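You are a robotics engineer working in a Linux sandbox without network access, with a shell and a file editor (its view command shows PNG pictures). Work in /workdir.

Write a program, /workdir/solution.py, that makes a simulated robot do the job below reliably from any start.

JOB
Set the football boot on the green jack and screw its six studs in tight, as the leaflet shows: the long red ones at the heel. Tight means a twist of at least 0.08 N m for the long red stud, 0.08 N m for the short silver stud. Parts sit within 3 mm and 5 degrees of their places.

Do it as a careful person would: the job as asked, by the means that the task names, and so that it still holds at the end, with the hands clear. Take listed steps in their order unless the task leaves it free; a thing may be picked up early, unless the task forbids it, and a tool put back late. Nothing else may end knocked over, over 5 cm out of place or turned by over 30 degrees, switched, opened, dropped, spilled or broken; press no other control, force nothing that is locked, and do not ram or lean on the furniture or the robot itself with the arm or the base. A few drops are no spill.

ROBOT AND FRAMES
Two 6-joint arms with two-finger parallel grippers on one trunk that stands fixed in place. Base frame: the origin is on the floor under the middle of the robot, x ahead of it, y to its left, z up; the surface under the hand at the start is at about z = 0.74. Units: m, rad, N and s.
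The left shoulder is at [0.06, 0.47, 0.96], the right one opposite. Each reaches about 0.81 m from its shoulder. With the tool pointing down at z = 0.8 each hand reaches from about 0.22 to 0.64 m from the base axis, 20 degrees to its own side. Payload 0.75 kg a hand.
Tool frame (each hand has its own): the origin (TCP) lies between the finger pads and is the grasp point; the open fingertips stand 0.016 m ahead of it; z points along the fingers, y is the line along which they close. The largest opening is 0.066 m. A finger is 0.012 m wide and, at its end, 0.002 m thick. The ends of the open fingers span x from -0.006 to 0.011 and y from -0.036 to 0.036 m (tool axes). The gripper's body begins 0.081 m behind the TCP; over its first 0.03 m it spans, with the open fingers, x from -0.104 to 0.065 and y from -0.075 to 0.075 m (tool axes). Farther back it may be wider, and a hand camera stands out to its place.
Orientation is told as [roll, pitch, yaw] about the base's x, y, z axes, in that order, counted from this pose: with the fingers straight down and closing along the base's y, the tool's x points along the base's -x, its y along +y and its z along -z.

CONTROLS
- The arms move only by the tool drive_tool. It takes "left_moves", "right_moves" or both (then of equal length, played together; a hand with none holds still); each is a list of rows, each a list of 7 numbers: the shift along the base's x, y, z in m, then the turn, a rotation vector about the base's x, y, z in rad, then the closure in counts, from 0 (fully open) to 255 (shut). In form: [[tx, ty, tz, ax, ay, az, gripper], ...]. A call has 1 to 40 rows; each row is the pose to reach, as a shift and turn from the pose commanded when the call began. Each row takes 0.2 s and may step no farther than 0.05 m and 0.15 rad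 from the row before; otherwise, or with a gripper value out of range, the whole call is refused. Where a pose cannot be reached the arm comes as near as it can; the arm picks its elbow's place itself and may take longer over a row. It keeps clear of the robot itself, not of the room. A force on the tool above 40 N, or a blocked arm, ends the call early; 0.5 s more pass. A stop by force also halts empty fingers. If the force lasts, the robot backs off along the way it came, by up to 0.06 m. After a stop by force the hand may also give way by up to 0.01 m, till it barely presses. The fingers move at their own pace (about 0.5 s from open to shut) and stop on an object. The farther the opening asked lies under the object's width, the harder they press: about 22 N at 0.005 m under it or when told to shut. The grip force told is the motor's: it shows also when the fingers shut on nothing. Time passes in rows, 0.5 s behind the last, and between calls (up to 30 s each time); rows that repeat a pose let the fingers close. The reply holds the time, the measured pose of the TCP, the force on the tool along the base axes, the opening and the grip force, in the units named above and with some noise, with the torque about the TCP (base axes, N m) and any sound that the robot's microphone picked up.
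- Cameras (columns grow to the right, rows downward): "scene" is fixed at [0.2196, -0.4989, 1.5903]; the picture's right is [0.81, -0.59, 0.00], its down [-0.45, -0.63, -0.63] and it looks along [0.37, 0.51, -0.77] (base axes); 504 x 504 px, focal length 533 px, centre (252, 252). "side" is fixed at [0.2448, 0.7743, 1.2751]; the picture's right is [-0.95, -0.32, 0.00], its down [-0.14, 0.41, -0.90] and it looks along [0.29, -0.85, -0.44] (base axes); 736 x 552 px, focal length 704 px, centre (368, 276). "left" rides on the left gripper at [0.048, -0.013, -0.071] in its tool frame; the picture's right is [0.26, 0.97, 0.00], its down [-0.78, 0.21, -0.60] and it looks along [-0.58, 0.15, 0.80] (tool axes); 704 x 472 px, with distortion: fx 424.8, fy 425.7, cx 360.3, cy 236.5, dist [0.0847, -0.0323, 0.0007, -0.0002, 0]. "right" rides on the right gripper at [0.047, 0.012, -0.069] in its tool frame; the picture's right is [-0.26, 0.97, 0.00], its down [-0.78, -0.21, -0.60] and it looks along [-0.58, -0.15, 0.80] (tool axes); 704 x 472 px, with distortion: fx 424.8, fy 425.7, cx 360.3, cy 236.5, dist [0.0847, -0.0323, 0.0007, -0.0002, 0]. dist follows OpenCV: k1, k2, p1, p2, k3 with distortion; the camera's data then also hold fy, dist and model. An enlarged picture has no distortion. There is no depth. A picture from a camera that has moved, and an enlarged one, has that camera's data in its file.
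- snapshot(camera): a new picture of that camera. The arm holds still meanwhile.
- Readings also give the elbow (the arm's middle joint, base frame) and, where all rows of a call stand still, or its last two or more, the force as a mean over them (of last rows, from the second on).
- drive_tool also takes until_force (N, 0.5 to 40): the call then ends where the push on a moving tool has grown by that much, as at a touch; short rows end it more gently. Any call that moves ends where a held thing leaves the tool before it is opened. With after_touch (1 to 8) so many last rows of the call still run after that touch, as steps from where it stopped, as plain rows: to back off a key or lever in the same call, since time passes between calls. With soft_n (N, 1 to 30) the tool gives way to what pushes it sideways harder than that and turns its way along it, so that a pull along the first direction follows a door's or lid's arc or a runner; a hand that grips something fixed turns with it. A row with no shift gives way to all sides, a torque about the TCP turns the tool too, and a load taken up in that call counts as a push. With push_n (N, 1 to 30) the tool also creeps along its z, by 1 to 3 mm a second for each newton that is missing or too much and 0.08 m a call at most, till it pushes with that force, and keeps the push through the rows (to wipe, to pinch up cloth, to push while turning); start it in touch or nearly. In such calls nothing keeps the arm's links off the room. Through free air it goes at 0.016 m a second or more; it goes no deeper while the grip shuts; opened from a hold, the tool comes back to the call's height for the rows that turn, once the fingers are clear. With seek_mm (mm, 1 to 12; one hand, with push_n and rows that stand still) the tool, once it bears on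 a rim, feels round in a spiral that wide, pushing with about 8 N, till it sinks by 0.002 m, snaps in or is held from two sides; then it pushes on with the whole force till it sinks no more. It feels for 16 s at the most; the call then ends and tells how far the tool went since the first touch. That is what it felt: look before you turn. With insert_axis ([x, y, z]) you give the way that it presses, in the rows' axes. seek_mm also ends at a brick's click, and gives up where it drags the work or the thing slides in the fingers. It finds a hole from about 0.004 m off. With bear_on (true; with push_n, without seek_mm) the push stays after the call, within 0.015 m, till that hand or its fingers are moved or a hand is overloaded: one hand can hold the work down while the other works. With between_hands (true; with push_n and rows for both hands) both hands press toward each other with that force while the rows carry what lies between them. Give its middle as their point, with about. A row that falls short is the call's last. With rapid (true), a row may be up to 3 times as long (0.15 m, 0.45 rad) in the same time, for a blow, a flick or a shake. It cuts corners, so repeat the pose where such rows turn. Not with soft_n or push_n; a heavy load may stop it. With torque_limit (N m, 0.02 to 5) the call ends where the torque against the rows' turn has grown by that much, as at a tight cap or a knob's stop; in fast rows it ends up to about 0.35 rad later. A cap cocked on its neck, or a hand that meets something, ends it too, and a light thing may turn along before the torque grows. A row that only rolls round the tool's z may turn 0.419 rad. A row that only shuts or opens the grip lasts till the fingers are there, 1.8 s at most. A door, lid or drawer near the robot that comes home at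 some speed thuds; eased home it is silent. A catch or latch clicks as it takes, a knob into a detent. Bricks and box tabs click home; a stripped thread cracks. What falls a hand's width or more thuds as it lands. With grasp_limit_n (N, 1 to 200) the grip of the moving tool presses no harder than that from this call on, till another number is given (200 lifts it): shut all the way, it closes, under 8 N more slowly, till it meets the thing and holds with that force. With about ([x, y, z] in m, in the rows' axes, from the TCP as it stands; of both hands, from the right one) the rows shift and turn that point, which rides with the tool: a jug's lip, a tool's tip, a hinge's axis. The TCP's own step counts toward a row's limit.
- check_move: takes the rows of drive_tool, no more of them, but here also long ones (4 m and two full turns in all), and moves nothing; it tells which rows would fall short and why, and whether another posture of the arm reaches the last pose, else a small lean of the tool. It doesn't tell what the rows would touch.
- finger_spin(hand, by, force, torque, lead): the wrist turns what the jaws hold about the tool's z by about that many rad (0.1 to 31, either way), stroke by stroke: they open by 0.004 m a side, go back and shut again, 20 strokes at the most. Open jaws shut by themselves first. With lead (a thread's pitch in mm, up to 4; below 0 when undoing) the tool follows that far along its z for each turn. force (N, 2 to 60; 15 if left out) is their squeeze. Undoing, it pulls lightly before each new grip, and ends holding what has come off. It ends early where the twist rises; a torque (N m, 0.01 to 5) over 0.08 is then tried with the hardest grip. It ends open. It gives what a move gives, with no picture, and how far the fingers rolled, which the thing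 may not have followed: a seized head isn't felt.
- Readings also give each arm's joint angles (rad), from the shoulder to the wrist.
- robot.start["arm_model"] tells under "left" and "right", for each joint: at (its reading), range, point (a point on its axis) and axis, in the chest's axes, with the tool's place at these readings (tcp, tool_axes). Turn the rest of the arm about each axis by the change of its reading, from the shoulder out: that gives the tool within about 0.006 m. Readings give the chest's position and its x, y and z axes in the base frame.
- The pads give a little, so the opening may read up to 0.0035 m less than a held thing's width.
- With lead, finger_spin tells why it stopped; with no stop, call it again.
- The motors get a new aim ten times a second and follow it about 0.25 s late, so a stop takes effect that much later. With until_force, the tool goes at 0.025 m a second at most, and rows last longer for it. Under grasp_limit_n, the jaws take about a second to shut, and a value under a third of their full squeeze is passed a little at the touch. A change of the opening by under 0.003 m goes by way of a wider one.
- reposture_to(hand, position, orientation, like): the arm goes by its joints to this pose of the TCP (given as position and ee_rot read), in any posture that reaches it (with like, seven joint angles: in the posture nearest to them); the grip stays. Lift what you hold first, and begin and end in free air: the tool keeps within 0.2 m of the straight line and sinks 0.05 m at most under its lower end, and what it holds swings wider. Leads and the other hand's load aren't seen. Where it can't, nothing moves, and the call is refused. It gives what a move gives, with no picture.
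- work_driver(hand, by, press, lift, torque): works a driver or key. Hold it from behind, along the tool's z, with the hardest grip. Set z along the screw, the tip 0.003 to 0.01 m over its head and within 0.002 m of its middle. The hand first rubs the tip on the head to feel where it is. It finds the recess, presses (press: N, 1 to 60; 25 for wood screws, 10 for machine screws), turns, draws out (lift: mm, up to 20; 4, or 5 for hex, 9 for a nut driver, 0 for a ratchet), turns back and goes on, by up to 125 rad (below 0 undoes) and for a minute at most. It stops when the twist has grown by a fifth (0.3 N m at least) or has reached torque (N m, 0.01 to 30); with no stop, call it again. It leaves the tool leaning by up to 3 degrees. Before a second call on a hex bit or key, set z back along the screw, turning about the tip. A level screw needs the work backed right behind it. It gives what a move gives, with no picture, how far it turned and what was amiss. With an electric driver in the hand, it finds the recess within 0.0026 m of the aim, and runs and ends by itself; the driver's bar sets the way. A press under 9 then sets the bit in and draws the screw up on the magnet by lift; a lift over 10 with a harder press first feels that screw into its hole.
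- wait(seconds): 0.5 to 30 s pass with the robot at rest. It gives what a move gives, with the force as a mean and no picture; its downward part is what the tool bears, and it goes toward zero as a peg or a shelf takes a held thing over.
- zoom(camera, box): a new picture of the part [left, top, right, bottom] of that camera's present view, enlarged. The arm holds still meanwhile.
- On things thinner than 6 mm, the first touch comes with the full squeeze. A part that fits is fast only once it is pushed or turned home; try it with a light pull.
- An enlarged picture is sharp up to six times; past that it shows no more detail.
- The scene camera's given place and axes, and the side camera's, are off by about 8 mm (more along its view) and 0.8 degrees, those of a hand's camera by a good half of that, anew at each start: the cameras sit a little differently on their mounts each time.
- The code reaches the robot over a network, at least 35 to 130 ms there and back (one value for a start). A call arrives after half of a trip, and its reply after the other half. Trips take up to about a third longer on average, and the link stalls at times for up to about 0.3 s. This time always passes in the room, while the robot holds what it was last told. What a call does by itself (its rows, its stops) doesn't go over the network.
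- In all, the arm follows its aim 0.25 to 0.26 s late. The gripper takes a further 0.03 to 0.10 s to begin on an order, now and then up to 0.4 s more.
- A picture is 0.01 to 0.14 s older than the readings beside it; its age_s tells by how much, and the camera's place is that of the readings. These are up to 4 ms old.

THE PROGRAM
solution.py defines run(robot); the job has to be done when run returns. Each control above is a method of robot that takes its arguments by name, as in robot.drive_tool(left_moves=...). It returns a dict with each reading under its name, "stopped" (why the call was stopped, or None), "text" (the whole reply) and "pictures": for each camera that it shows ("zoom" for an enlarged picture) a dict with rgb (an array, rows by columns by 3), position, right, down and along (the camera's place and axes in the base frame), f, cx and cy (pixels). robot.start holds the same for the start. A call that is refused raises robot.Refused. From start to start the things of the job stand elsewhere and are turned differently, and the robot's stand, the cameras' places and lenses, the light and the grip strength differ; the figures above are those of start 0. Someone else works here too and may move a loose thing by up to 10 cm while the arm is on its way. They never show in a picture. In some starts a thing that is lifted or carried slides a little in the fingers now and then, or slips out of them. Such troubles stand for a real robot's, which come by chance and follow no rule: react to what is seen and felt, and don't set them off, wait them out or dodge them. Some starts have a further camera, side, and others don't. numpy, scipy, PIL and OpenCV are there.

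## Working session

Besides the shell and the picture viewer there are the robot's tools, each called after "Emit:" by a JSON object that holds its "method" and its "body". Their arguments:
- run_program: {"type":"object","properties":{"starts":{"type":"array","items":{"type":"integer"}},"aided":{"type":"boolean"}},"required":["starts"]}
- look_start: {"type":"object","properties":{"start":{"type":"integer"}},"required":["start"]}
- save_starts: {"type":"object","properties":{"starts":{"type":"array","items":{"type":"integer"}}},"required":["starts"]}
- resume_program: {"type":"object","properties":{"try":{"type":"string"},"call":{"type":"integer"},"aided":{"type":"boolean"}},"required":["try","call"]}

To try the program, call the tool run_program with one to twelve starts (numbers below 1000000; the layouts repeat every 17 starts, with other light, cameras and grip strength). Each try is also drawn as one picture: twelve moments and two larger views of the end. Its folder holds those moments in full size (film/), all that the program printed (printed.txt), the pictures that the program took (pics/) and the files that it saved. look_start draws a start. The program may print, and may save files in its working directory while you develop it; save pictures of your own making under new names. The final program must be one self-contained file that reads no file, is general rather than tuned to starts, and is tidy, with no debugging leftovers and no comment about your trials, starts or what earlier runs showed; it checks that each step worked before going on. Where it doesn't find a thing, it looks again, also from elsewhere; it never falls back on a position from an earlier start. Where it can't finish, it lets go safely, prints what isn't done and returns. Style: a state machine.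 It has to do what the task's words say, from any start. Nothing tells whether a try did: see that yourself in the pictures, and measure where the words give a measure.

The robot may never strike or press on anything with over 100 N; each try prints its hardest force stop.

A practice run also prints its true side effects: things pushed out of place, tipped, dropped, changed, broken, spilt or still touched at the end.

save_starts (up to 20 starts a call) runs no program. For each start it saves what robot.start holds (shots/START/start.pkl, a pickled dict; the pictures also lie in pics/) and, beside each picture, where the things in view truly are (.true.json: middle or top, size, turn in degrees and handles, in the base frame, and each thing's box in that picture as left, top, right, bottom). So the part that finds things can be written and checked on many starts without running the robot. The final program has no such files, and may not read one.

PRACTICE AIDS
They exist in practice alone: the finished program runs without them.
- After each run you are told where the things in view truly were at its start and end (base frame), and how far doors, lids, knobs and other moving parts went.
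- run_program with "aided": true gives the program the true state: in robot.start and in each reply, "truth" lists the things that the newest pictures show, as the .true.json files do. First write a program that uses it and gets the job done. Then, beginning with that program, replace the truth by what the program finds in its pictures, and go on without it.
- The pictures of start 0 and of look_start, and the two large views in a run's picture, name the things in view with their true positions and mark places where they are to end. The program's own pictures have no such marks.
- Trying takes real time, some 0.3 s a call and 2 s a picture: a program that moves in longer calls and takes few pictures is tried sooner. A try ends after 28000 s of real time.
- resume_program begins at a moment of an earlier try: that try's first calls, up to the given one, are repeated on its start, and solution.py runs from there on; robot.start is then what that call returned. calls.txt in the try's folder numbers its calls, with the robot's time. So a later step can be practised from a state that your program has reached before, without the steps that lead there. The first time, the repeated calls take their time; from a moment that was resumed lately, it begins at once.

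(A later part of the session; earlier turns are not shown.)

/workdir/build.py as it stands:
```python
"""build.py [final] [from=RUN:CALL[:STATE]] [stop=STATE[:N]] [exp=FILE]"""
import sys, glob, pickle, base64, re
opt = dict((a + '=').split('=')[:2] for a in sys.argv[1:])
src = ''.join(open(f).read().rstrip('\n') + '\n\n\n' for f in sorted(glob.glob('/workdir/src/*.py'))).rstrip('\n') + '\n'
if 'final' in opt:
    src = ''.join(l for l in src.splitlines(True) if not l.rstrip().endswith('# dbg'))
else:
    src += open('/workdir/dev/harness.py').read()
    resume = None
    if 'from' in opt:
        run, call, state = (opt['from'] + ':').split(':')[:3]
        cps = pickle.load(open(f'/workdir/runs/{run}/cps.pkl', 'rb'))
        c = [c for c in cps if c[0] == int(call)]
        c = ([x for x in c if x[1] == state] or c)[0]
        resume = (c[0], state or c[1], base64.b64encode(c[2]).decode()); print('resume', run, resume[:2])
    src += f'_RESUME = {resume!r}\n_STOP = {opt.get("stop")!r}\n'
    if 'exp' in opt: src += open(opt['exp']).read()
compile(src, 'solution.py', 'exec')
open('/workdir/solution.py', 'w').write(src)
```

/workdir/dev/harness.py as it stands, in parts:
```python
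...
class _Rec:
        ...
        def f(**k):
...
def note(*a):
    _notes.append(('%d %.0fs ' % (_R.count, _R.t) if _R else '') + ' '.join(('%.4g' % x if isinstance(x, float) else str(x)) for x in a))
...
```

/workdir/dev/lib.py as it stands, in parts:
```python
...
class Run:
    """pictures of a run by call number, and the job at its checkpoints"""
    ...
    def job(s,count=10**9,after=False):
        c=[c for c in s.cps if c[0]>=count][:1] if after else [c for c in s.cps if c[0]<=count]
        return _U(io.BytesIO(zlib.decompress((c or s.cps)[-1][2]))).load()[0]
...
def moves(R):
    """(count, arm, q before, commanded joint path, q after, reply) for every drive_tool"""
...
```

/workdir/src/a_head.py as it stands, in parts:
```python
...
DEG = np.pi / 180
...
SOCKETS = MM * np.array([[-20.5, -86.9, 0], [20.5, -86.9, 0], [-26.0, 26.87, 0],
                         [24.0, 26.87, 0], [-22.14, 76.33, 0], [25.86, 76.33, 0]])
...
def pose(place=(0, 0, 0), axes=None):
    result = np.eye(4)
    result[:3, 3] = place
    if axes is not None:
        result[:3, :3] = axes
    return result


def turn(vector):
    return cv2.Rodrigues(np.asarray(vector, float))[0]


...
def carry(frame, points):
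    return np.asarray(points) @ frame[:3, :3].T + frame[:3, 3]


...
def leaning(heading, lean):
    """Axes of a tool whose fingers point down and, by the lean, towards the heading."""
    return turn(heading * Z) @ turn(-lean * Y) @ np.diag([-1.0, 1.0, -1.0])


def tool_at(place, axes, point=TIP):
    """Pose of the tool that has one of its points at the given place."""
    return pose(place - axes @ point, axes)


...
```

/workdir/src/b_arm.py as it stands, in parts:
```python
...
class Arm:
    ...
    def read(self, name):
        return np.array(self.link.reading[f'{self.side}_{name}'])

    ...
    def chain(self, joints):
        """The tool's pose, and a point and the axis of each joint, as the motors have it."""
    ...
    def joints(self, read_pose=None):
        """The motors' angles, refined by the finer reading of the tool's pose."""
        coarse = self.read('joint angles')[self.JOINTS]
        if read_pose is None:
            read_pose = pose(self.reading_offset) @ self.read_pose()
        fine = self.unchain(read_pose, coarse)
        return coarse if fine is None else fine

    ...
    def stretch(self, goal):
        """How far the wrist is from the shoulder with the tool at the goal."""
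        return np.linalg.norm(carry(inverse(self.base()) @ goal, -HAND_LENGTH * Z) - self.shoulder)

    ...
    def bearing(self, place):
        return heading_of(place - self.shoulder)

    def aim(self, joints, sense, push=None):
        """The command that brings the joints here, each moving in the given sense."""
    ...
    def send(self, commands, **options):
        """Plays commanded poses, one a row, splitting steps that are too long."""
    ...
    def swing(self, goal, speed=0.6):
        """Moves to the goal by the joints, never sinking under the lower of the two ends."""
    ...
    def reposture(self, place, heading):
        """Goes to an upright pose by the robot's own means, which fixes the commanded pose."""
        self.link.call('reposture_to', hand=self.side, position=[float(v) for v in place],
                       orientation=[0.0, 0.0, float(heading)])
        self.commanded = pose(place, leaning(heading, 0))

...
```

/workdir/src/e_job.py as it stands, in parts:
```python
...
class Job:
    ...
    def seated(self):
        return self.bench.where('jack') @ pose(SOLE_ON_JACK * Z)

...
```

View /workdir/tmp/a.png

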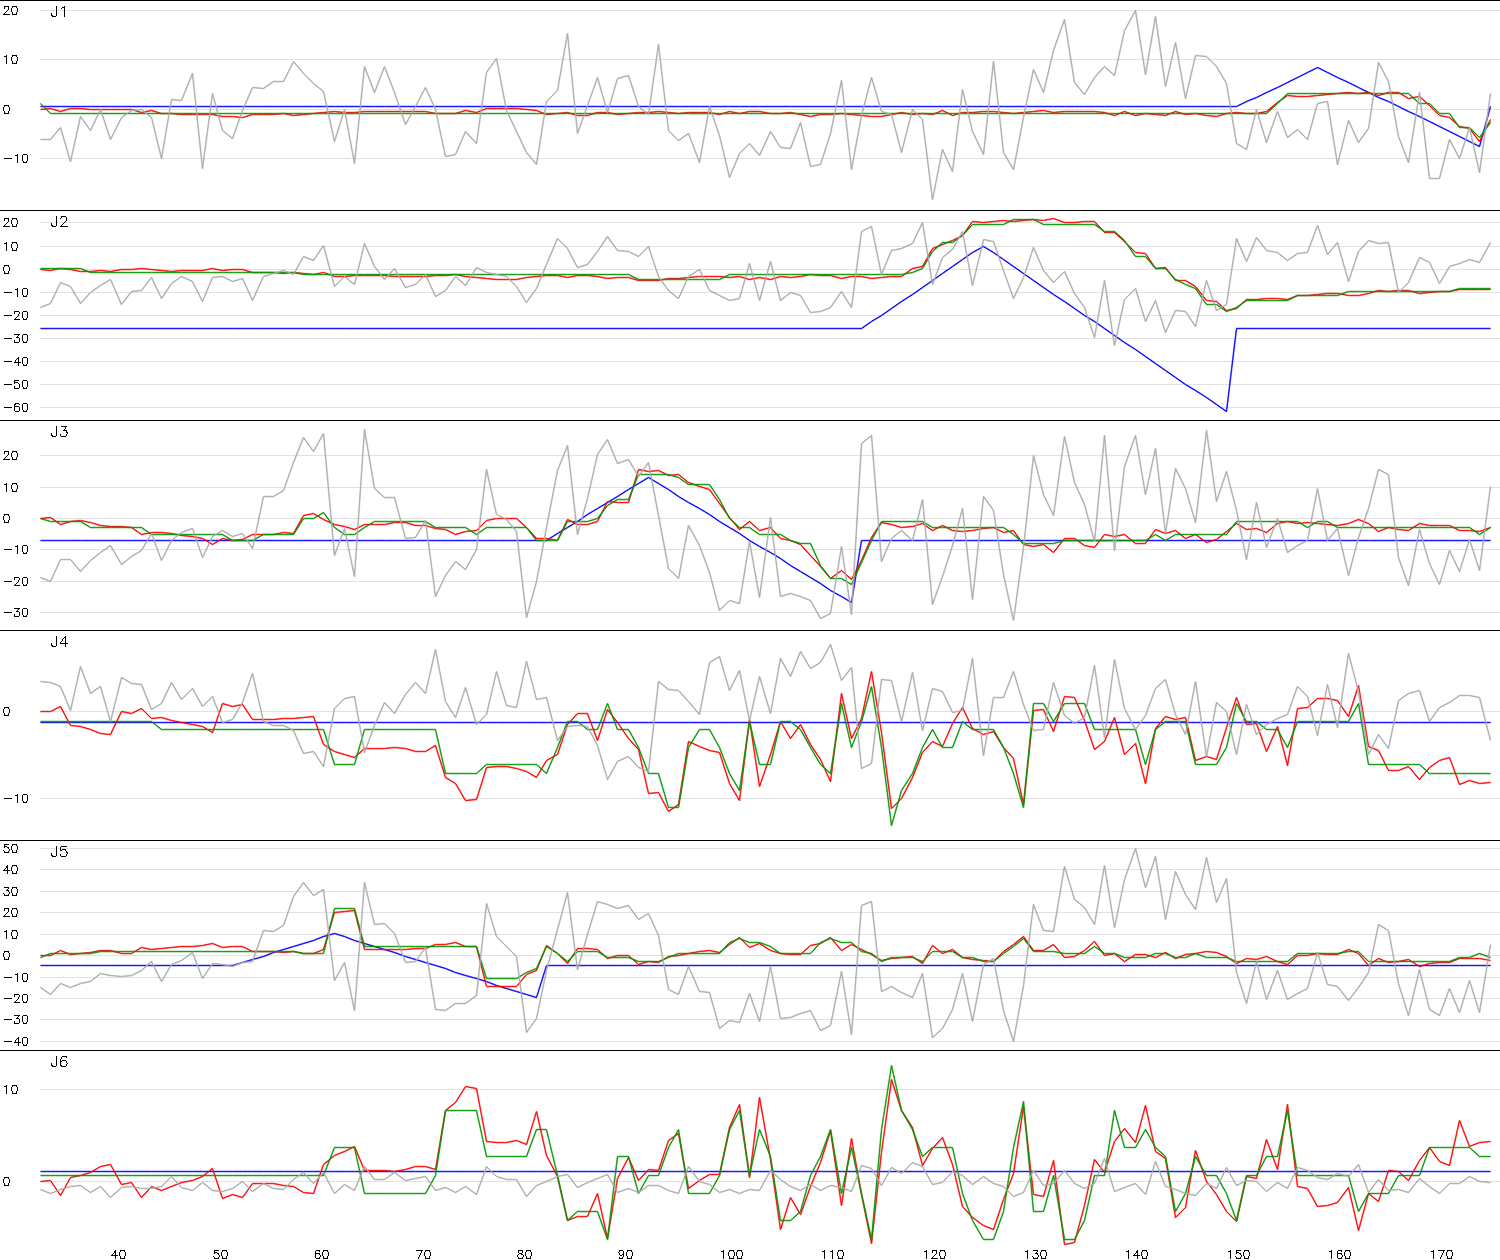

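```bash
cd /workdir && cat > tmp/t1.py <<'EOF'
exec(open('/workdir/dev/lib.py').read())
np.set_printoptions(precision=1,formatter={'float':lambda x:'%7.1f'%x})
M=moves(Run('014_start2'))
off=np.mean([q-np.array(r['left_joint angles'])[a.JOINTS] for c,a,q0,qc,q,r in M],0)
for c,a,q0,qc,q,r in M:
    if 52<=c<=135 or c>150:
        C=a.chain(qc[-1])[0]; e=Rotation.from_matrix(C[:3,:3]@leaning(0,0)).as_euler('xyz')
        k=np.array(r['left_joint angles'])[a.JOINTS]+off
        print(c,'%.1f'%r['time'],C[:3,3]*1000,e*1000,'q-c',np.round((k-qc[-1])*1000).astype(int),r['left_ft_force'])
EOF
python tmp/t1.py | head -64
```

```text
52 74.2 [  584.7    79.0   953.7] [  -19.3  -816.7 -1093.5] q-c [-1 24  0 -1  7  0] [-1.2, -0.1, -0.7]
53 75.0 [  584.5    79.0   953.6] [  -20.5  -815.8 -1093.5] q-c [-1 24  0 -1  5  0] [-0.8, 0.5, -0.6]
54 75.8 [  584.2    79.0   953.5] [  -21.7  -815.0 -1093.5] q-c [-1 24  0 -1  4  0] [-0.1, 0.6, -1.7]
55 76.6 [  583.9    79.0   953.3] [  -22.9  -814.1 -1093.5] q-c [-1 24  2 -1  2  0] [3.5, -1.8, -0.4]
56 77.4 [  583.6    79.0   953.2] [  -24.1  -813.2 -1093.6] q-c [-1 24  2 -1  1  0] [3.2, -1.4, -0.2]
57 78.2 [  583.4    79.0   953.1] [  -25.3  -812.3 -1093.6] q-c [-1 24  2 -1 -1  0] [3.6, -1.8, -0.1]
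58 79.0 [  583.1    79.0   953.0] [  -26.5  -811.4 -1093.6] q-c [-1 24  2 -1 -2  0] [7.3, -3.7, -0.3]
59 79.7 [  582.8    79.0   952.8] [  -27.7  -810.5 -1093.7] q-c [-1 23  7 -1 -5  0] [8.1, -4.7, 0.5]
60 80.5 [  582.6    79.0   952.7] [  -28.8  -809.6 -1093.7] q-c [-1 23  7 -1 -6  0] [6.9, -4.2, 0.4]
61 81.3 [  582.3    79.0   952.6] [  -30.0  -808.7 -1093.7] q-c [-1 23  9 -1 -8  0] [7.4, -4.7, 1.2]
62 82.2 [  582.0    79.0   952.5] [  -31.2  -807.8 -1093.8] q-c [-1 23  4 -5 12  3] [-2.8, 0.9, -1.0]
63 83.0 [  582.3    79.0   952.6] [  -30.0  -808.7 -1093.7] q-c [-1 23  2 -5 13  3] [-0.3, 0.2, -0.3]
64 83.8 [  582.6    79.0   952.7] [  -28.8  -809.6 -1093.7] q-c [-1 23  2 -5 15  3] [-5.3, 2.2, -0.6]
65 84.6 [  582.8    79.0   952.8] [  -27.7  -810.5 -1093.7] q-c [-1 23  4 -1 -2 -2] [7.9, -4.3, 1.3]
66 85.4 [  583.1    79.0   953.0] [  -26.5  -811.4 -1093.6] q-c [-1 23  6 -1  0 -2] [3.1, -1.8, 0.0]
67 86.2 [  583.4    79.0   953.1] [  -25.3  -812.3 -1093.6] q-c [-1 23  6 -1  1 -2] [3.7, -1.4, -0.7]
68 87.0 [  583.6    79.0   953.2] [  -24.1  -813.2 -1093.6] q-c [-1 23  6 -1  3 -2] [2.4, -1.2, -0.1]
69 87.8 [  583.9    79.0   953.3] [  -22.9  -814.1 -1093.5] q-c [-1 23  6 -1  4 -2] [-0.8, 0.0, -1.1]
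70 88.6 [  584.2    79.0   953.5] [  -21.7  -815.0 -1093.5] q-c [-1 23  6 -1  6 -2] [-0.7, 0.5, -0.9]
71 89.4 [  584.5    79.0   953.6] [  -20.5  -815.8 -1093.5] q-c [-1 23  6 -1  7 -2] [0.4, 0.3, -0.5]
72 90.2 [  584.7    79.0   953.7] [  -19.3  -816.7 -1093.5] q-c [-1 23  4 -1  9  0] [-6.0, 4.2, -1.5]
73 90.9 [  585.0    79.0   953.8] [  -18.2  -817.6 -1093.4] q-c [-1 23  4 -6 10  7] [-4.4, 2.0, -0.8]
74 91.7 [  585.3    79.0   954.0] [  -17.0  -818.5 -1093.4] q-c [-1 23  4 -6 12  7] [-4.2, 1.8, -0.1]
75 92.5 [  585.6    79.0   954.1] [  -15.8  -819.4 -1093.4] q-c [-1 23  4 -6 13  7] [-4.0, 2.4, -0.6]
76 93.3 [  585.8    79.0   954.2] [  -14.6  -820.3 -1093.4] q-c [-1 23  2 -6 15  7] [-3.6, 1.7, 0.4]
77 94.1 [  586.1    79.0   954.3] [  -13.4  -821.2 -1093.4] q-c [-1 23  4 -5  1  2] [6.1, -3.2, -0.3]
78 94.9 [  586.4    79.0   954.5] [  -12.2  -822.1 -1093.3] q-c [-1 23  4 -5  3  2] [1.3, 0.4, -0.5]
79 95.7 [  586.6    79.0   954.6] [  -11.0  -823.0 -1093.3] q-c [-1 23  4 -5  4  2] [0.4, -0.5, -0.6]
80 96.5 [  586.9    79.0   954.7] [   -9.8  -823.8 -1093.3] q-c [-1 23  4 -5  6  2] [-0.3, -0.6, -1.1]
81 97.3 [  587.2    79.0   954.9] [   -8.6  -824.7 -1093.3] q-c [-1 23  4 -5 10  2] [-8.3, 4.5, -1.7]
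82 98.2 [  587.4    79.0   955.0] [   -7.4  -825.6 -1093.3] q-c [-1 23  0 -5 14  5] [-5.3, 2.4, -0.7]
83 99.1 [  584.7    79.0   953.7] [  -19.3  -816.7 -1093.5] q-c [-1 23  0 -6  9  5] [-1.0, 1.1, 0.5]
84 99.9 [  584.4    79.2   952.9] [  -20.9  -815.1 -1092.3] q-c [-1 23 -2 -3  6  0] [2.9, -1.4, 1.8]
85 100.7 [  584.0    79.4   952.1] [  -22.5  -813.4 -1091.1] q-c [-1 23  2  0  2 -5] [7.1, -2.7, 1.1]
86 101.4 [  583.7    79.6   951.2] [  -24.1  -811.7 -1090.0] q-c [-1 23  0  0  7 -4] [-2.5, 0.9, -0.1]
87 102.2 [  583.3    79.8   950.4] [  -25.7  -810.0 -1088.8] q-c [-1 23 -2 -1  7 -4] [1.6, -1.2, 0.1]
88 103.0 [  583.0    80.0   949.6] [  -27.3  -808.4 -1087.7] q-c [-1 23 -3 -1  7 -4] [5.8, -3.2, 0.9]
89 103.8 [  582.6    80.2   948.8] [  -28.9  -806.7 -1086.6] q-c [-1 23 -1  2  4 -7] [5.7, -4.1, 1.8]
90 104.6 [  582.3    80.4   948.0] [  -30.4  -805.0 -1085.4] q-c [-1 23 -1 -1  4  2] [4.5, -2.4, 0.8]
91 105.4 [  581.9    80.6   947.1] [  -32.0  -803.3 -1084.3] q-c [-1 23 -3 -1  4  2] [5.1, -2.7, 0.8]
92 106.3 [  581.5    80.8   946.3] [  -33.5  -801.6 -1083.2] q-c [-1 21  3 -3  2 -2] [3.1, -2.3, 0.4]
93 107.1 [  581.2    81.0   945.5] [  -35.1  -799.9 -1082.1] q-c [-1 21  1 -6  2  0] [3.8, -3.0, 1.0]
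94 107.9 [  581.5    80.8   946.3] [  -33.5  -801.6 -1083.2] q-c [-1 21  3 -6  2  0] [1.6, 0.7, -0.6]
95 108.7 [  581.9    80.6   947.1] [  -32.0  -803.3 -1084.3] q-c [ -1  21   5 -10   4   3] [-3.9, 2.0, -1.2]
96 109.5 [  582.3    80.4   948.0] [  -30.4  -805.0 -1085.4] q-c [ -1  21   6 -10   6   5] [-4.3, 2.0, -1.6]
97 110.2 [  582.6    80.2   948.8] [  -28.9  -806.7 -1086.6] q-c [-1 21  6 -3  6 -2] [0.0, -0.5, -0.2]
98 111.0 [  583.0    80.0   949.6] [  -27.3  -808.4 -1087.7] q-c [-1 21  8 -1  6 -2] [-3.2, 0.8, 0.3]
99 111.8 [  583.3    79.8   950.4] [  -25.7  -810.0 -1088.8] q-c [-1 21 10 -1  6 -2] [-3.8, 2.8, -1.1]
100 112.6 [  583.7    79.6   951.2] [  -24.1  -811.7 -1090.0] q-c [-1 21  7 -3  6  0] [-7.9, 4.8, -1.3]
101 113.5 [  584.0    79.4   952.1] [  -22.5  -813.4 -1091.1] q-c [-1 23  3 -6 11  5] [-6.9, 2.8, -1.7]
102 114.3 [  584.4    79.2   952.9] [  -20.9  -815.1 -1092.3] q-c [-1 23  2 -8 13  7] [-7.2, 3.7, -1.5]
103 115.2 [  584.7    79.0   953.7] [  -19.3  -816.7 -1093.5] q-c [-1 23  4  0 11  0] [-2.9, 1.3, 0.7]
104 116.0 [  585.1    78.8   954.5] [  -17.7  -818.4 -1094.6] q-c [-1 23  4 -5 11  5] [-6.0, 3.0, -1.4]
105 116.8 [  585.4    78.6   955.4] [  -16.1  -820.1 -1095.8] q-c [-1 23  6 -5  9  2] [-0.5, -0.1, 0.6]
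106 117.5 [  585.8    78.4   956.2] [  -14.5  -821.7 -1097.0] q-c [-1 23  8  0  6 -5] [-5.8, 3.1, -1.5]
107 118.3 [  586.1    78.2   957.0] [  -12.9  -823.4 -1098.2] q-c [-1 23  8  0  6 -5] [-6.5, 3.5, -1.2]
108 119.1 [  586.5    78.0   957.9] [  -11.3  -825.1 -1099.4] q-c [-1 23  9 -1  6 -4] [-6.3, 4.0, -1.4]
109 119.9 [  586.8    77.8   958.7] [   -9.6  -826.7 -1100.6] q-c [-1 23 11 -3  6  0] [-5.7, 2.2, -2.4]
110 120.7 [  587.1    77.7   959.5] [   -8.0  -828.4 -1101.8] q-c [-1 23  6 -5 11  2] [-7.7, 3.8, -2.3]
111 121.5 [  587.5    77.5   960.3] [   -6.3  -830.1 -1103.0] q-c [-1 23  4 -6 13  5] [-7.2, 4.4, -2.1]
112 122.3 [  587.8    77.3   961.2] [   -4.7  -831.7 -1104.2] q-c [-1 23  6  2 11 -2] [-0.3, 1.3, -1.0]
113 123.1 [  588.2    77.1   962.0] [   -3.0  -833.4 -1105.4] q-c [-1 23  6 -3 11  3] [-7.5, 3.6, -1.9]
114 123.9 [  584.7    79.0   953.7] [  -19.3  -816.7 -1093.5] q-c [-1 23 -7  0  7 -2] [4.6, -3.5, 1.9]
115 124.7 [  584.7    79.0   951.8] [  -21.7  -814.2 -1091.7] q-c [-1 20  0  4  6 -7] [5.6, -2.9, 2.3]Exception ignored on flushing sys.stdout:
BrokenPipeError: [Errno 32] Broken pipe
```

```bash
cd /workdir && cat > tmp/t1.py <<'EOF'
exec(open('/workdir/dev/lib.py').read())
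import itertools
M=moves(Run('014_start2'))[1:]; a=M[0][1]
K=np.array([np.array(r['left_joint angles'])[a.JOINTS] for c,a,q0,qc,q,r in M]); QC=np.array([m[3][-1] for m in M])
C=np.array([a.chain(q)[0] for q in QC]); f,P,A=a.chain(QC[0]); Ji=np.linalg.inv(np.vstack([np.cross(A,f[:3,3]-P).T,A.T]))
def play(u,w):
    o=np.empty_like(u); x=u[0].copy()
    for i in range(len(u)): x=np.clip(x,u[i]-w,u[i]+w); o[i]=x
    return o
R0=leaning(0,0); W=np.array([2.8,17,6,1.5,2,1.5])/1000
reps={}
for nm,B in (('rel',R0),('abs',np.eye(3))):
    Rr=Rotation.from_matrix(C[:,:3,:3]@B)
    reps['eul'+nm]=(Rr.as_euler('xyz'),lambda e,Rr=Rr:(Rotation.from_euler('xyz',e)*Rr.inv()).as_rotvec())
    reps['rv'+nm]=(Rr.as_rotvec(),lambda e,Rr=Rr:(Rotation.from_rotvec(e)*Rr.inv()).as_rotvec())
print('none',np.std(K-play(QC,W),0)*1000)
for nm,(u,fn) in reps.items():
  for qu in (0.01,0.5*DEG,DEG):
    best=[]
    for ph in itertools.product(np.arange(8)/8*qu,repeat=3):
        e=fn(np.round((u+ph)/qu)*qu-ph)@Ji[:,3:].T
        s=np.std(K-play(QC+e,W),0)*1000; best.append((s[3:].sum(),np.array(ph)*1000,s))
    print(nm,qu,min(best,key=lambda b:b[0]))
EOF
python tmp/t1.py
```

```text
none [0.52 3.51 3.85 2.88 3.65 3.42]
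eulrel 0.01 (np.float64(14.633637989169198), array([0.  , 6.25, 3.75]), array([0.51, 3.22, 2.95, 3.95, 5.87, 4.82]))
eulrel 0.008726646259971648 (np.float64(13.742214844186329), array([3.27, 5.45, 2.18]), array([0.59, 3.09, 2.88, 3.99, 5.34, 4.41]))
eulrel 0.017453292519943295 (np.float64(23.12162940512684), array([ 4.36, 10.91, 10.91]), array([0.95, 3.9 , 6.06, 6.11, 9.66, 7.35]))
rvrel 0.01 (np.float64(12.81980665431658), array([5. , 2.5, 5. ]), array([0.69, 3.16, 2.65, 3.66, 4.96, 4.2 ]))
rvrel 0.008726646259971648 (np.float64(12.422961900212506), array([3.27, 6.54, 5.45]), array([0.57, 3.29, 2.39, 3.7 , 4.72, 4.01]))
rvrel 0.017453292519943295 (np.float64(19.113521850213242), array([13.09,  4.36,  4.36]), array([0.79, 3.24, 4.08, 5.68, 6.79, 6.64]))
eulabs 0.01 (np.float64(14.94218544928098), array([1.25, 3.75, 2.5 ]), array([0.51, 3.29, 2.91, 4.24, 5.47, 5.24]))
eulabs 0.008726646259971648 (np.float64(13.742214844186346), array([5.45, 3.27, 2.18]), array([0.59, 3.09, 2.88, 3.99, 5.34, 4.41]))
eulabs 0.017453292519943295 (np.float64(23.12162940512684), array([13.09,  6.54, 10.91]), array([0.95, 3.9 , 6.06, 6.11, 9.66, 7.35]))
rvabs 0.01 (np.float64(13.9896132089398), array([2.5 , 1.25, 6.25]), array([0.47, 3.23, 2.89, 4.43, 4.95, 4.61]))
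rvabs 0.008726646259971648 (np.float64(12.819109584294797), array([3.27, 1.09, 3.27]), array([0.56, 3.09, 2.66, 4.07, 4.12, 4.62]))
rvabs 0.017453292519943295 (np.float64(19.2432269896228), array([2.18, 2.18, 0.  ]), array([0.86, 3.95, 4.14, 5.43, 6.51, 7.31]))
```

```bash
cd /workdir && cat > tmp/x1.py <<'EOF'
def experiment(job):
    a,b=job.left,job.bench
    p=carry(job.seated(),SOCKETS[0])+0.02*Z
    goal=tool_at(p,leaning(a.bearing(p)-25*DEG,45*DEG)); note(a.stretch(goal))
    a.swing(goal); q=a.joints(); c0=a.joints(a.aim(q,0)); note(q)
    def go(d,n=1): a.send([a.chain(c0+np.array(d)/1000)[0]]*n)
    E=np.eye(6)
    for k in range(2): go(0*E[0])
    for j,step,n in ((5,2,14),(3,2,12)):
        note('joint',j)
        for k in [*range(1,n+1),*range(n-1,-1,-1)]: go(k*step*E[j])
    note('toggle J2')
    for k in range(16): go((3-6*(k%2))*E[1])
    note('toggle J2 long')
    for k in range(16): go((3-6*(k%2))*E[1],6)
    note('toggle J2, hold')
    for k in range(24): go((3-6*(k//4%2))*E[1])
EOF
python build.py from=013_start2:31:reach_for_boot exp=tmp/x1.py; sed -i 's|f,P,A=a.chain(q); tau=.*|f,P,A=a.chain(q); tau=np.cross(A,f[:3,3]-P)@r[a.side+"_ft_force"]*[1,1,1,0,0,0]+A@r[a.side+"_moment"]|; s|else 25|else 100|' dev/plotq.py
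```

```text
resume 013_start2 (31, 'reach_for_boot')
```

Emit:
{"method": "resume_program", "body": {"try": "013_start2", "call": 31}}

```text
start 2: the program ran to its end; ended at 158 s after 111 calls; force stops 0; side effects: none; picture: runs/015_start2/film.png
truly, at the start (base frame, m): football boot middle [0.444, 0.176, 0.816], turned 165.0 degrees; long red stud middle [0.5, -0.333, 0.767], turned -65.0 degrees; long red stud middle [0.503, -0.221, 0.767], turned -65.0 degrees; short silver stud middle [0.458, -0.242, 0.764], turned -65.0 degrees; short silver stud middle [0.479, -0.288, 0.764], turned -65.0 degrees; short silver stud middle [0.524, -0.267, 0.764], turned -65.0 degrees; short silver stud middle [0.545, -0.312, 0.764], turned -65.0 degrees; stud block middle [0.501, -0.277, 0.75], turned -65.0 degrees; carrying board middle [0.445, 0.176, 0.787], turned 165.0 degrees
truly, at the end (base frame, m): football boot middle [0.444, 0.176, 0.816], turned 165.0 degrees; long red stud middle [0.5, -0.333, 0.767], turned -65.0 degrees; long red stud middle [0.503, -0.221, 0.767], turned -65.0 degrees; short silver stud middle [0.458, -0.242, 0.764], turned -65.0 degrees; short silver stud middle [0.479, -0.288, 0.764], turned -65.0 degrees; short silver stud middle [0.524, -0.267, 0.764], turned -65.0 degrees; short silver stud middle [0.545, -0.312, 0.764], turned -65.0 degrees; carrying board middle [0.445, 0.176, 0.787], turned 165.0 degrees; leaflet middle [0.832, -0.04, 0.873], turned -83.0 degrees; stud block middle [0.501, -0.277, 0.75], turned -65.0 degrees
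```

```bash
cd /workdir && R=$(ls -t runs | head -1); echo $R; cat runs/$R/notes.txt; python dev/plotq.py $R 33 999
```

```text
015_start2
31 50s ===== run
31 50s 0.5426
32 54s [ 0.51  0.71  1.11  0.65  0.75 -0.93]
34 56s joint 5
62 78s joint 3
86 98s toggle J2
102 110s toggle J2 long
118 139s toggle J2, hold
```

View /workdir/tmp/a.png

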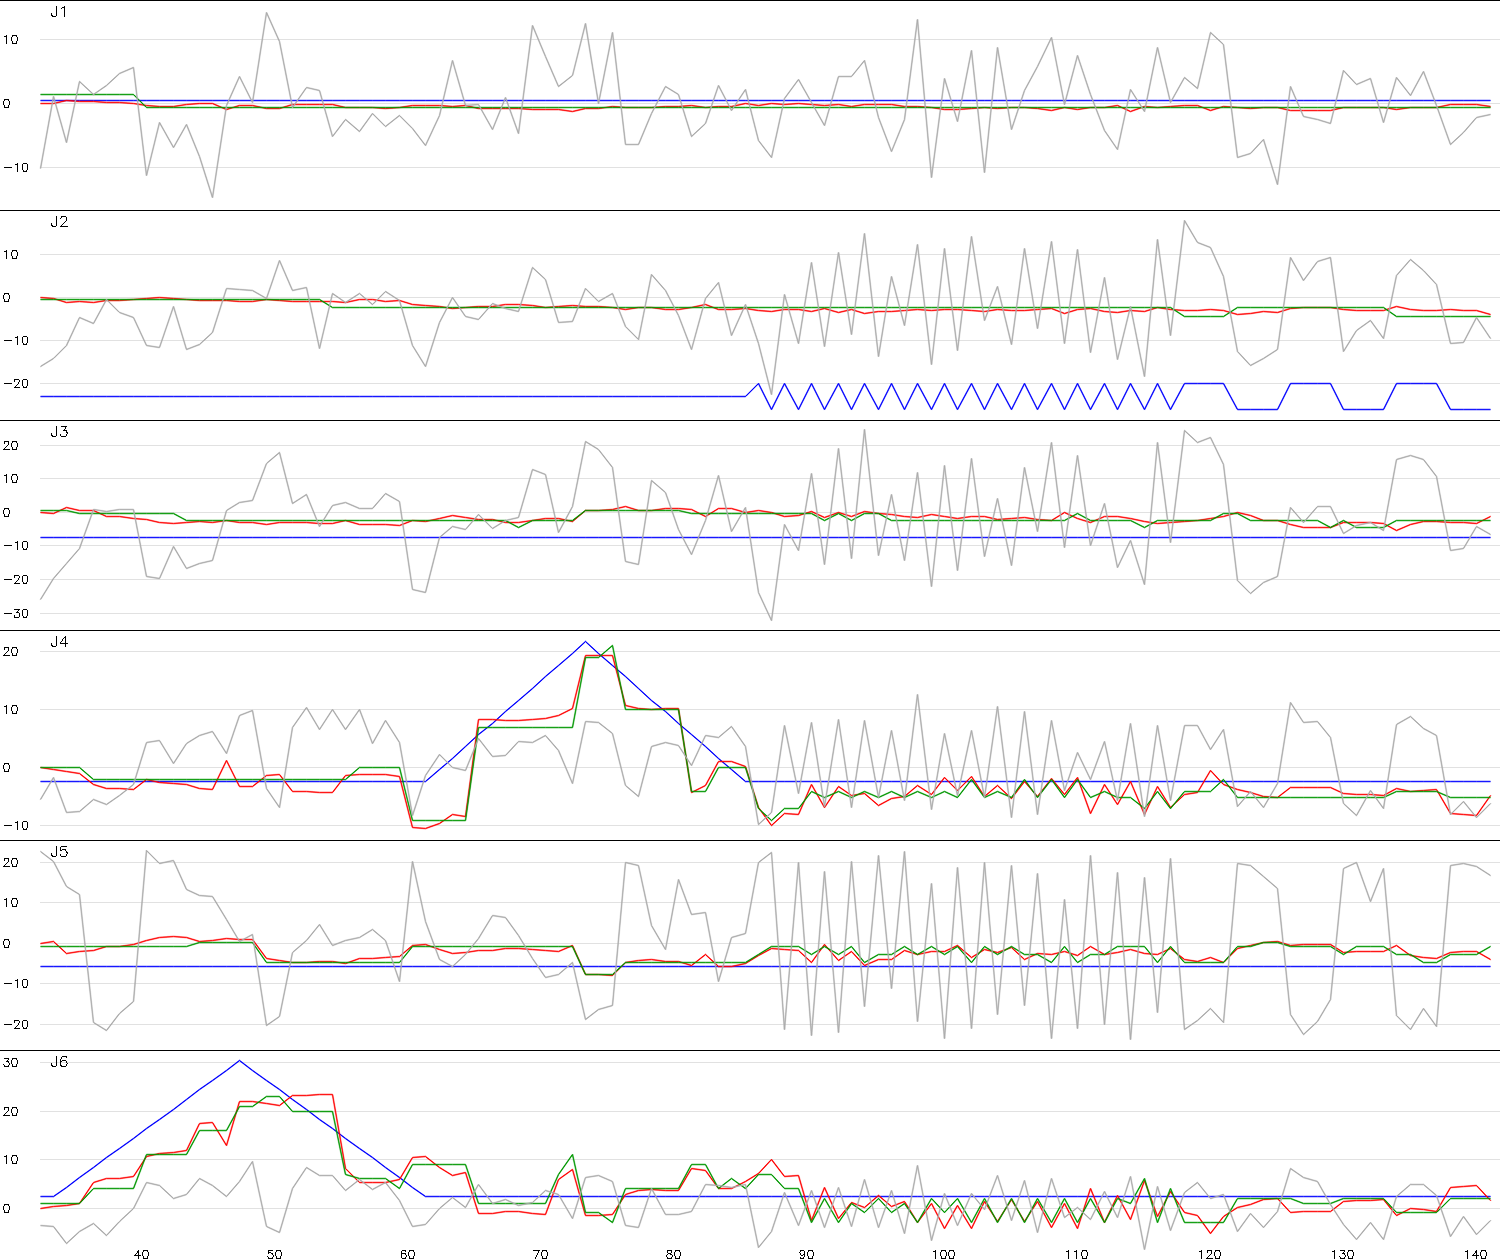

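```bash
cd /workdir && cat > tmp/t1.py <<'EOF'
exec(open('/workdir/dev/lib.py').read())
import itertools
for run in ('014_start2','015_start2'):
  M=moves(Run(run))[1:]; a=M[0][1]
  K=np.array([np.array(r['left_joint angles'])[a.JOINTS] for c,a,q0,qc,q,r in M]); QC=np.array([m[3][-1] for m in M])
  C=np.array([a.chain(q)[0] for q in QC]); f,P,A=a.chain(QC[0]); Ji=np.linalg.inv(np.vstack([np.cross(A,f[:3,3]-P).T,A.T]))
  def play(u,w):
    o=np.empty_like(u); x=u[0].copy()
    for i in range(len(u)): x=np.minimum(np.maximum(x,u[i]-w),u[i]+w); o[i]=x
    return o
  R0=leaning(0,0); W=np.array([2.8,17,7,3.5,4.5,4.5])/1000
  reps={}
  for nm,B in (('rel',R0),('abs',np.eye(3))):
    Rr=Rotation.from_matrix(C[:,:3,:3]@B)
    if nm=='rel': reps['eul'+nm]=(Rr.as_euler('xyz'),lambda e,Rr=Rr:(Rotation.from_euler('xyz',e)*Rr.inv()).as_rotvec())
    reps['rv'+nm]=(Rr.as_rotvec(),lambda e,Rr=Rr:(Rotation.from_rotvec(e)*Rr.inv()).as_rotvec())
  print('none',np.std(K-play(QC,W),0)*1000)
  for nm,(u,fn) in reps.items():
   for qu in (0.01,0.5*DEG,DEG):
    best=[]
    for ph in itertools.product((np.arange(10)-5)/10*qu,repeat=3):
        e=fn(np.round((u+ph)/qu)*qu-ph)@Ji[:,3:].T
        s=np.std(K-play(QC+e,W),0)*1000; best.append((s[3:].sum(),np.array(ph)*1000,s))
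    print(nm,qu,min(best,key=lambda b:b[0]))
EOF
python tmp/t1.py
```

```text
none [0.52 3.51 4.37 2.88 4.19 3.42]
eulrel 0.01 (np.float64(12.522229702164463), array([ 0., -4.,  4.]), array([0.51, 3.22, 2.79, 3.59, 4.77, 4.15]))
eulrel 0.008726646259971648 (np.float64(11.5770762377809), array([ 3.49, -4.36,  2.62]), array([0.56, 3.3 , 2.69, 3.45, 4.31, 3.82]))
eulrel 0.017453292519943295 (np.float64(20.620524674757174), array([ 5.24, -5.24, -6.98]), array([1.2 , 3.46, 5.53, 5.81, 8.12, 6.69]))
rvrel 0.01 (np.float64(10.871773188226964), array([-5.,  3., -4.]), array([0.7 , 3.21, 2.63, 3.06, 4.02, 3.8 ]))
rvrel 0.008726646259971648 (np.float64(10.487689932811293), array([ 1.75,  0.  , -0.87]), array([0.69, 3.36, 3.09, 3.17, 3.53, 3.78]))
rvrel 0.017453292519943295 (np.float64(15.96809391811366), array([-3.49,  5.24,  3.49]), array([0.97, 3.09, 3.72, 4.59, 6.15, 5.22]))
rvabs 0.01 (np.float64(11.654294042728765), array([-4., -1.,  2.]), array([0.67, 3.25, 2.68, 3.84, 3.76, 4.05]))
rvabs 0.008726646259971648 (np.float64(10.805062108170834), array([2.62, 0.87, 3.49]), array([0.53, 3.22, 2.72, 3.53, 3.49, 3.78]))
rvabs 0.017453292519943295 (np.float64(17.32485847290148), array([1.75, 1.75, 0.  ]), array([0.84, 3.94, 4.  , 5.07, 5.7 , 6.56]))
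none [0.52 1.1  1.26 3.7  2.02 3.4 ]
eulrel 0.01 (np.float64(8.508339885381453), array([ 3., -5., -1.]), array([0.52, 1.1 , 1.26, 2.77, 2.39, 3.34]))
eulrel 0.008726646259971648 (np.float64(8.316606642661059), array([0.87, 2.62, 3.49]), array([0.52, 1.1 , 1.29, 2.86, 2.  , 3.46]))
eulrel 0.017453292519943295 (np.float64(13.974284895216712), array([ 6.98, -5.24,  5.24]), array([0.79, 1.1 , 2.48, 5.3 , 3.78, 4.89]))
rvrel 0.01 (np.float64(8.522432380256557), array([2., 0., 3.]), array([0.52, 1.1 , 1.26, 2.81, 2.2 , 3.51]))
rvrel 0.008726646259971648 (np.float64(9.077321834723705), array([-3.49, -2.62,  0.87]), array([0.52, 1.1 , 1.26, 3.43, 2.11, 3.53]))
rvrel 0.017453292519943295 (np.float64(10.62511153517566), array([-6.98,  1.75,  6.98]), array([0.53, 1.1 , 1.27, 4.07, 2.78, 3.77]))
rvabs 0.01 (np.float64(8.785132436808173), array([3., 3., 1.]), array([0.52, 1.1 , 2.46, 3.37, 2.42, 3.  ]))
rvabs 0.008726646259971648 (np.float64(8.463858474035458), array([ 2.62, -3.49, -4.36]), array([0.52, 1.1 , 1.26, 3.24, 1.94, 3.28]))
rvabs 0.017453292519943295 (np.float64(11.74573219239781), array([-8.73, -5.24, -1.75]), array([0.52, 1.1 , 3.9 , 2.94, 4.8 , 4.  ]))
```

```bash
cd /workdir && cat > tmp/x1.py <<'EOF'
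def experiment(job):
    a,b=job.left,job.bench
    a.reposture([0.42,0.47,1.05],0)
    def go(d): a.send([pose(a.commanded[:3,3]+np.array(d[:3])/1000,turn(np.array(d[3:])/1000)@a.commanded[:3,:3])])
    go([0,0,0,0,0,20])
    for k in range(36): go([0,0,0,0,0,1.3])
    note('pitch'); go([0,0,0,0,20,0])
    for k in range(36): go([0,0,0,0,1.3,0])
    note('y'); go([0,-5,0,0,0,0])
    for k in range(30): go([0,-0.23,0,0,0,0])
    note('z'); go([0,0,-15,0,0,0])
    for k in range(30): go([0,0,-0.3,0,0,0])
EOF
python build.py from=013_start2:31:reach_for_boot exp=tmp/x1.py
```

```text
resume 013_start2 (31, 'reach_for_boot')
```

Emit:
{"method": "resume_program", "body": {"try": "013_start2", "call": 31}}

```text
start 2: the program ran to its end; ended at 159 s after 137 calls; force stops 0; side effects: none; picture: runs/016_start2/film.png
truly, at the start (base frame, m): football boot middle [0.444, 0.176, 0.816], turned 165.0 degrees; long red stud middle [0.5, -0.333, 0.767], turned -65.0 degrees; long red stud middle [0.503, -0.221, 0.767], turned -65.0 degrees; short silver stud middle [0.458, -0.242, 0.764], turned -65.0 degrees; short silver stud middle [0.479, -0.288, 0.764], turned -65.0 degrees; short silver stud middle [0.524, -0.267, 0.764], turned -65.0 degrees; short silver stud middle [0.545, -0.312, 0.764], turned -65.0 degrees; stud block middle [0.501, -0.277, 0.75], turned -65.0 degrees; carrying board middle [0.445, 0.176, 0.787], turned 165.0 degrees
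truly, at the end (base frame, m): football boot middle [0.444, 0.176, 0.816], turned 165.0 degrees; long red stud middle [0.5, -0.333, 0.767], turned -65.0 degrees; long red stud middle [0.503, -0.221, 0.767], turned -65.0 degrees; short silver stud middle [0.458, -0.242, 0.764], turned -65.0 degrees; short silver stud middle [0.479, -0.288, 0.764], turned -65.0 degrees; short silver stud middle [0.524, -0.267, 0.764], turned -65.0 degrees; short silver stud middle [0.545, -0.312, 0.764], turned -65.0 degrees; stud block middle [0.501, -0.277, 0.75], turned -65.0 degrees; carrying board middle [0.445, 0.176, 0.787], turned 165.0 degrees
```

```bash
cd /workdir && R=$(ls -t runs | head -1); echo $R; cat runs/$R/notes.txt; python dev/plotq.py $R 33 999
```

```text
016_start2
31 50s ===== run
69 80s pitch
106 110s y
137 134s z
```

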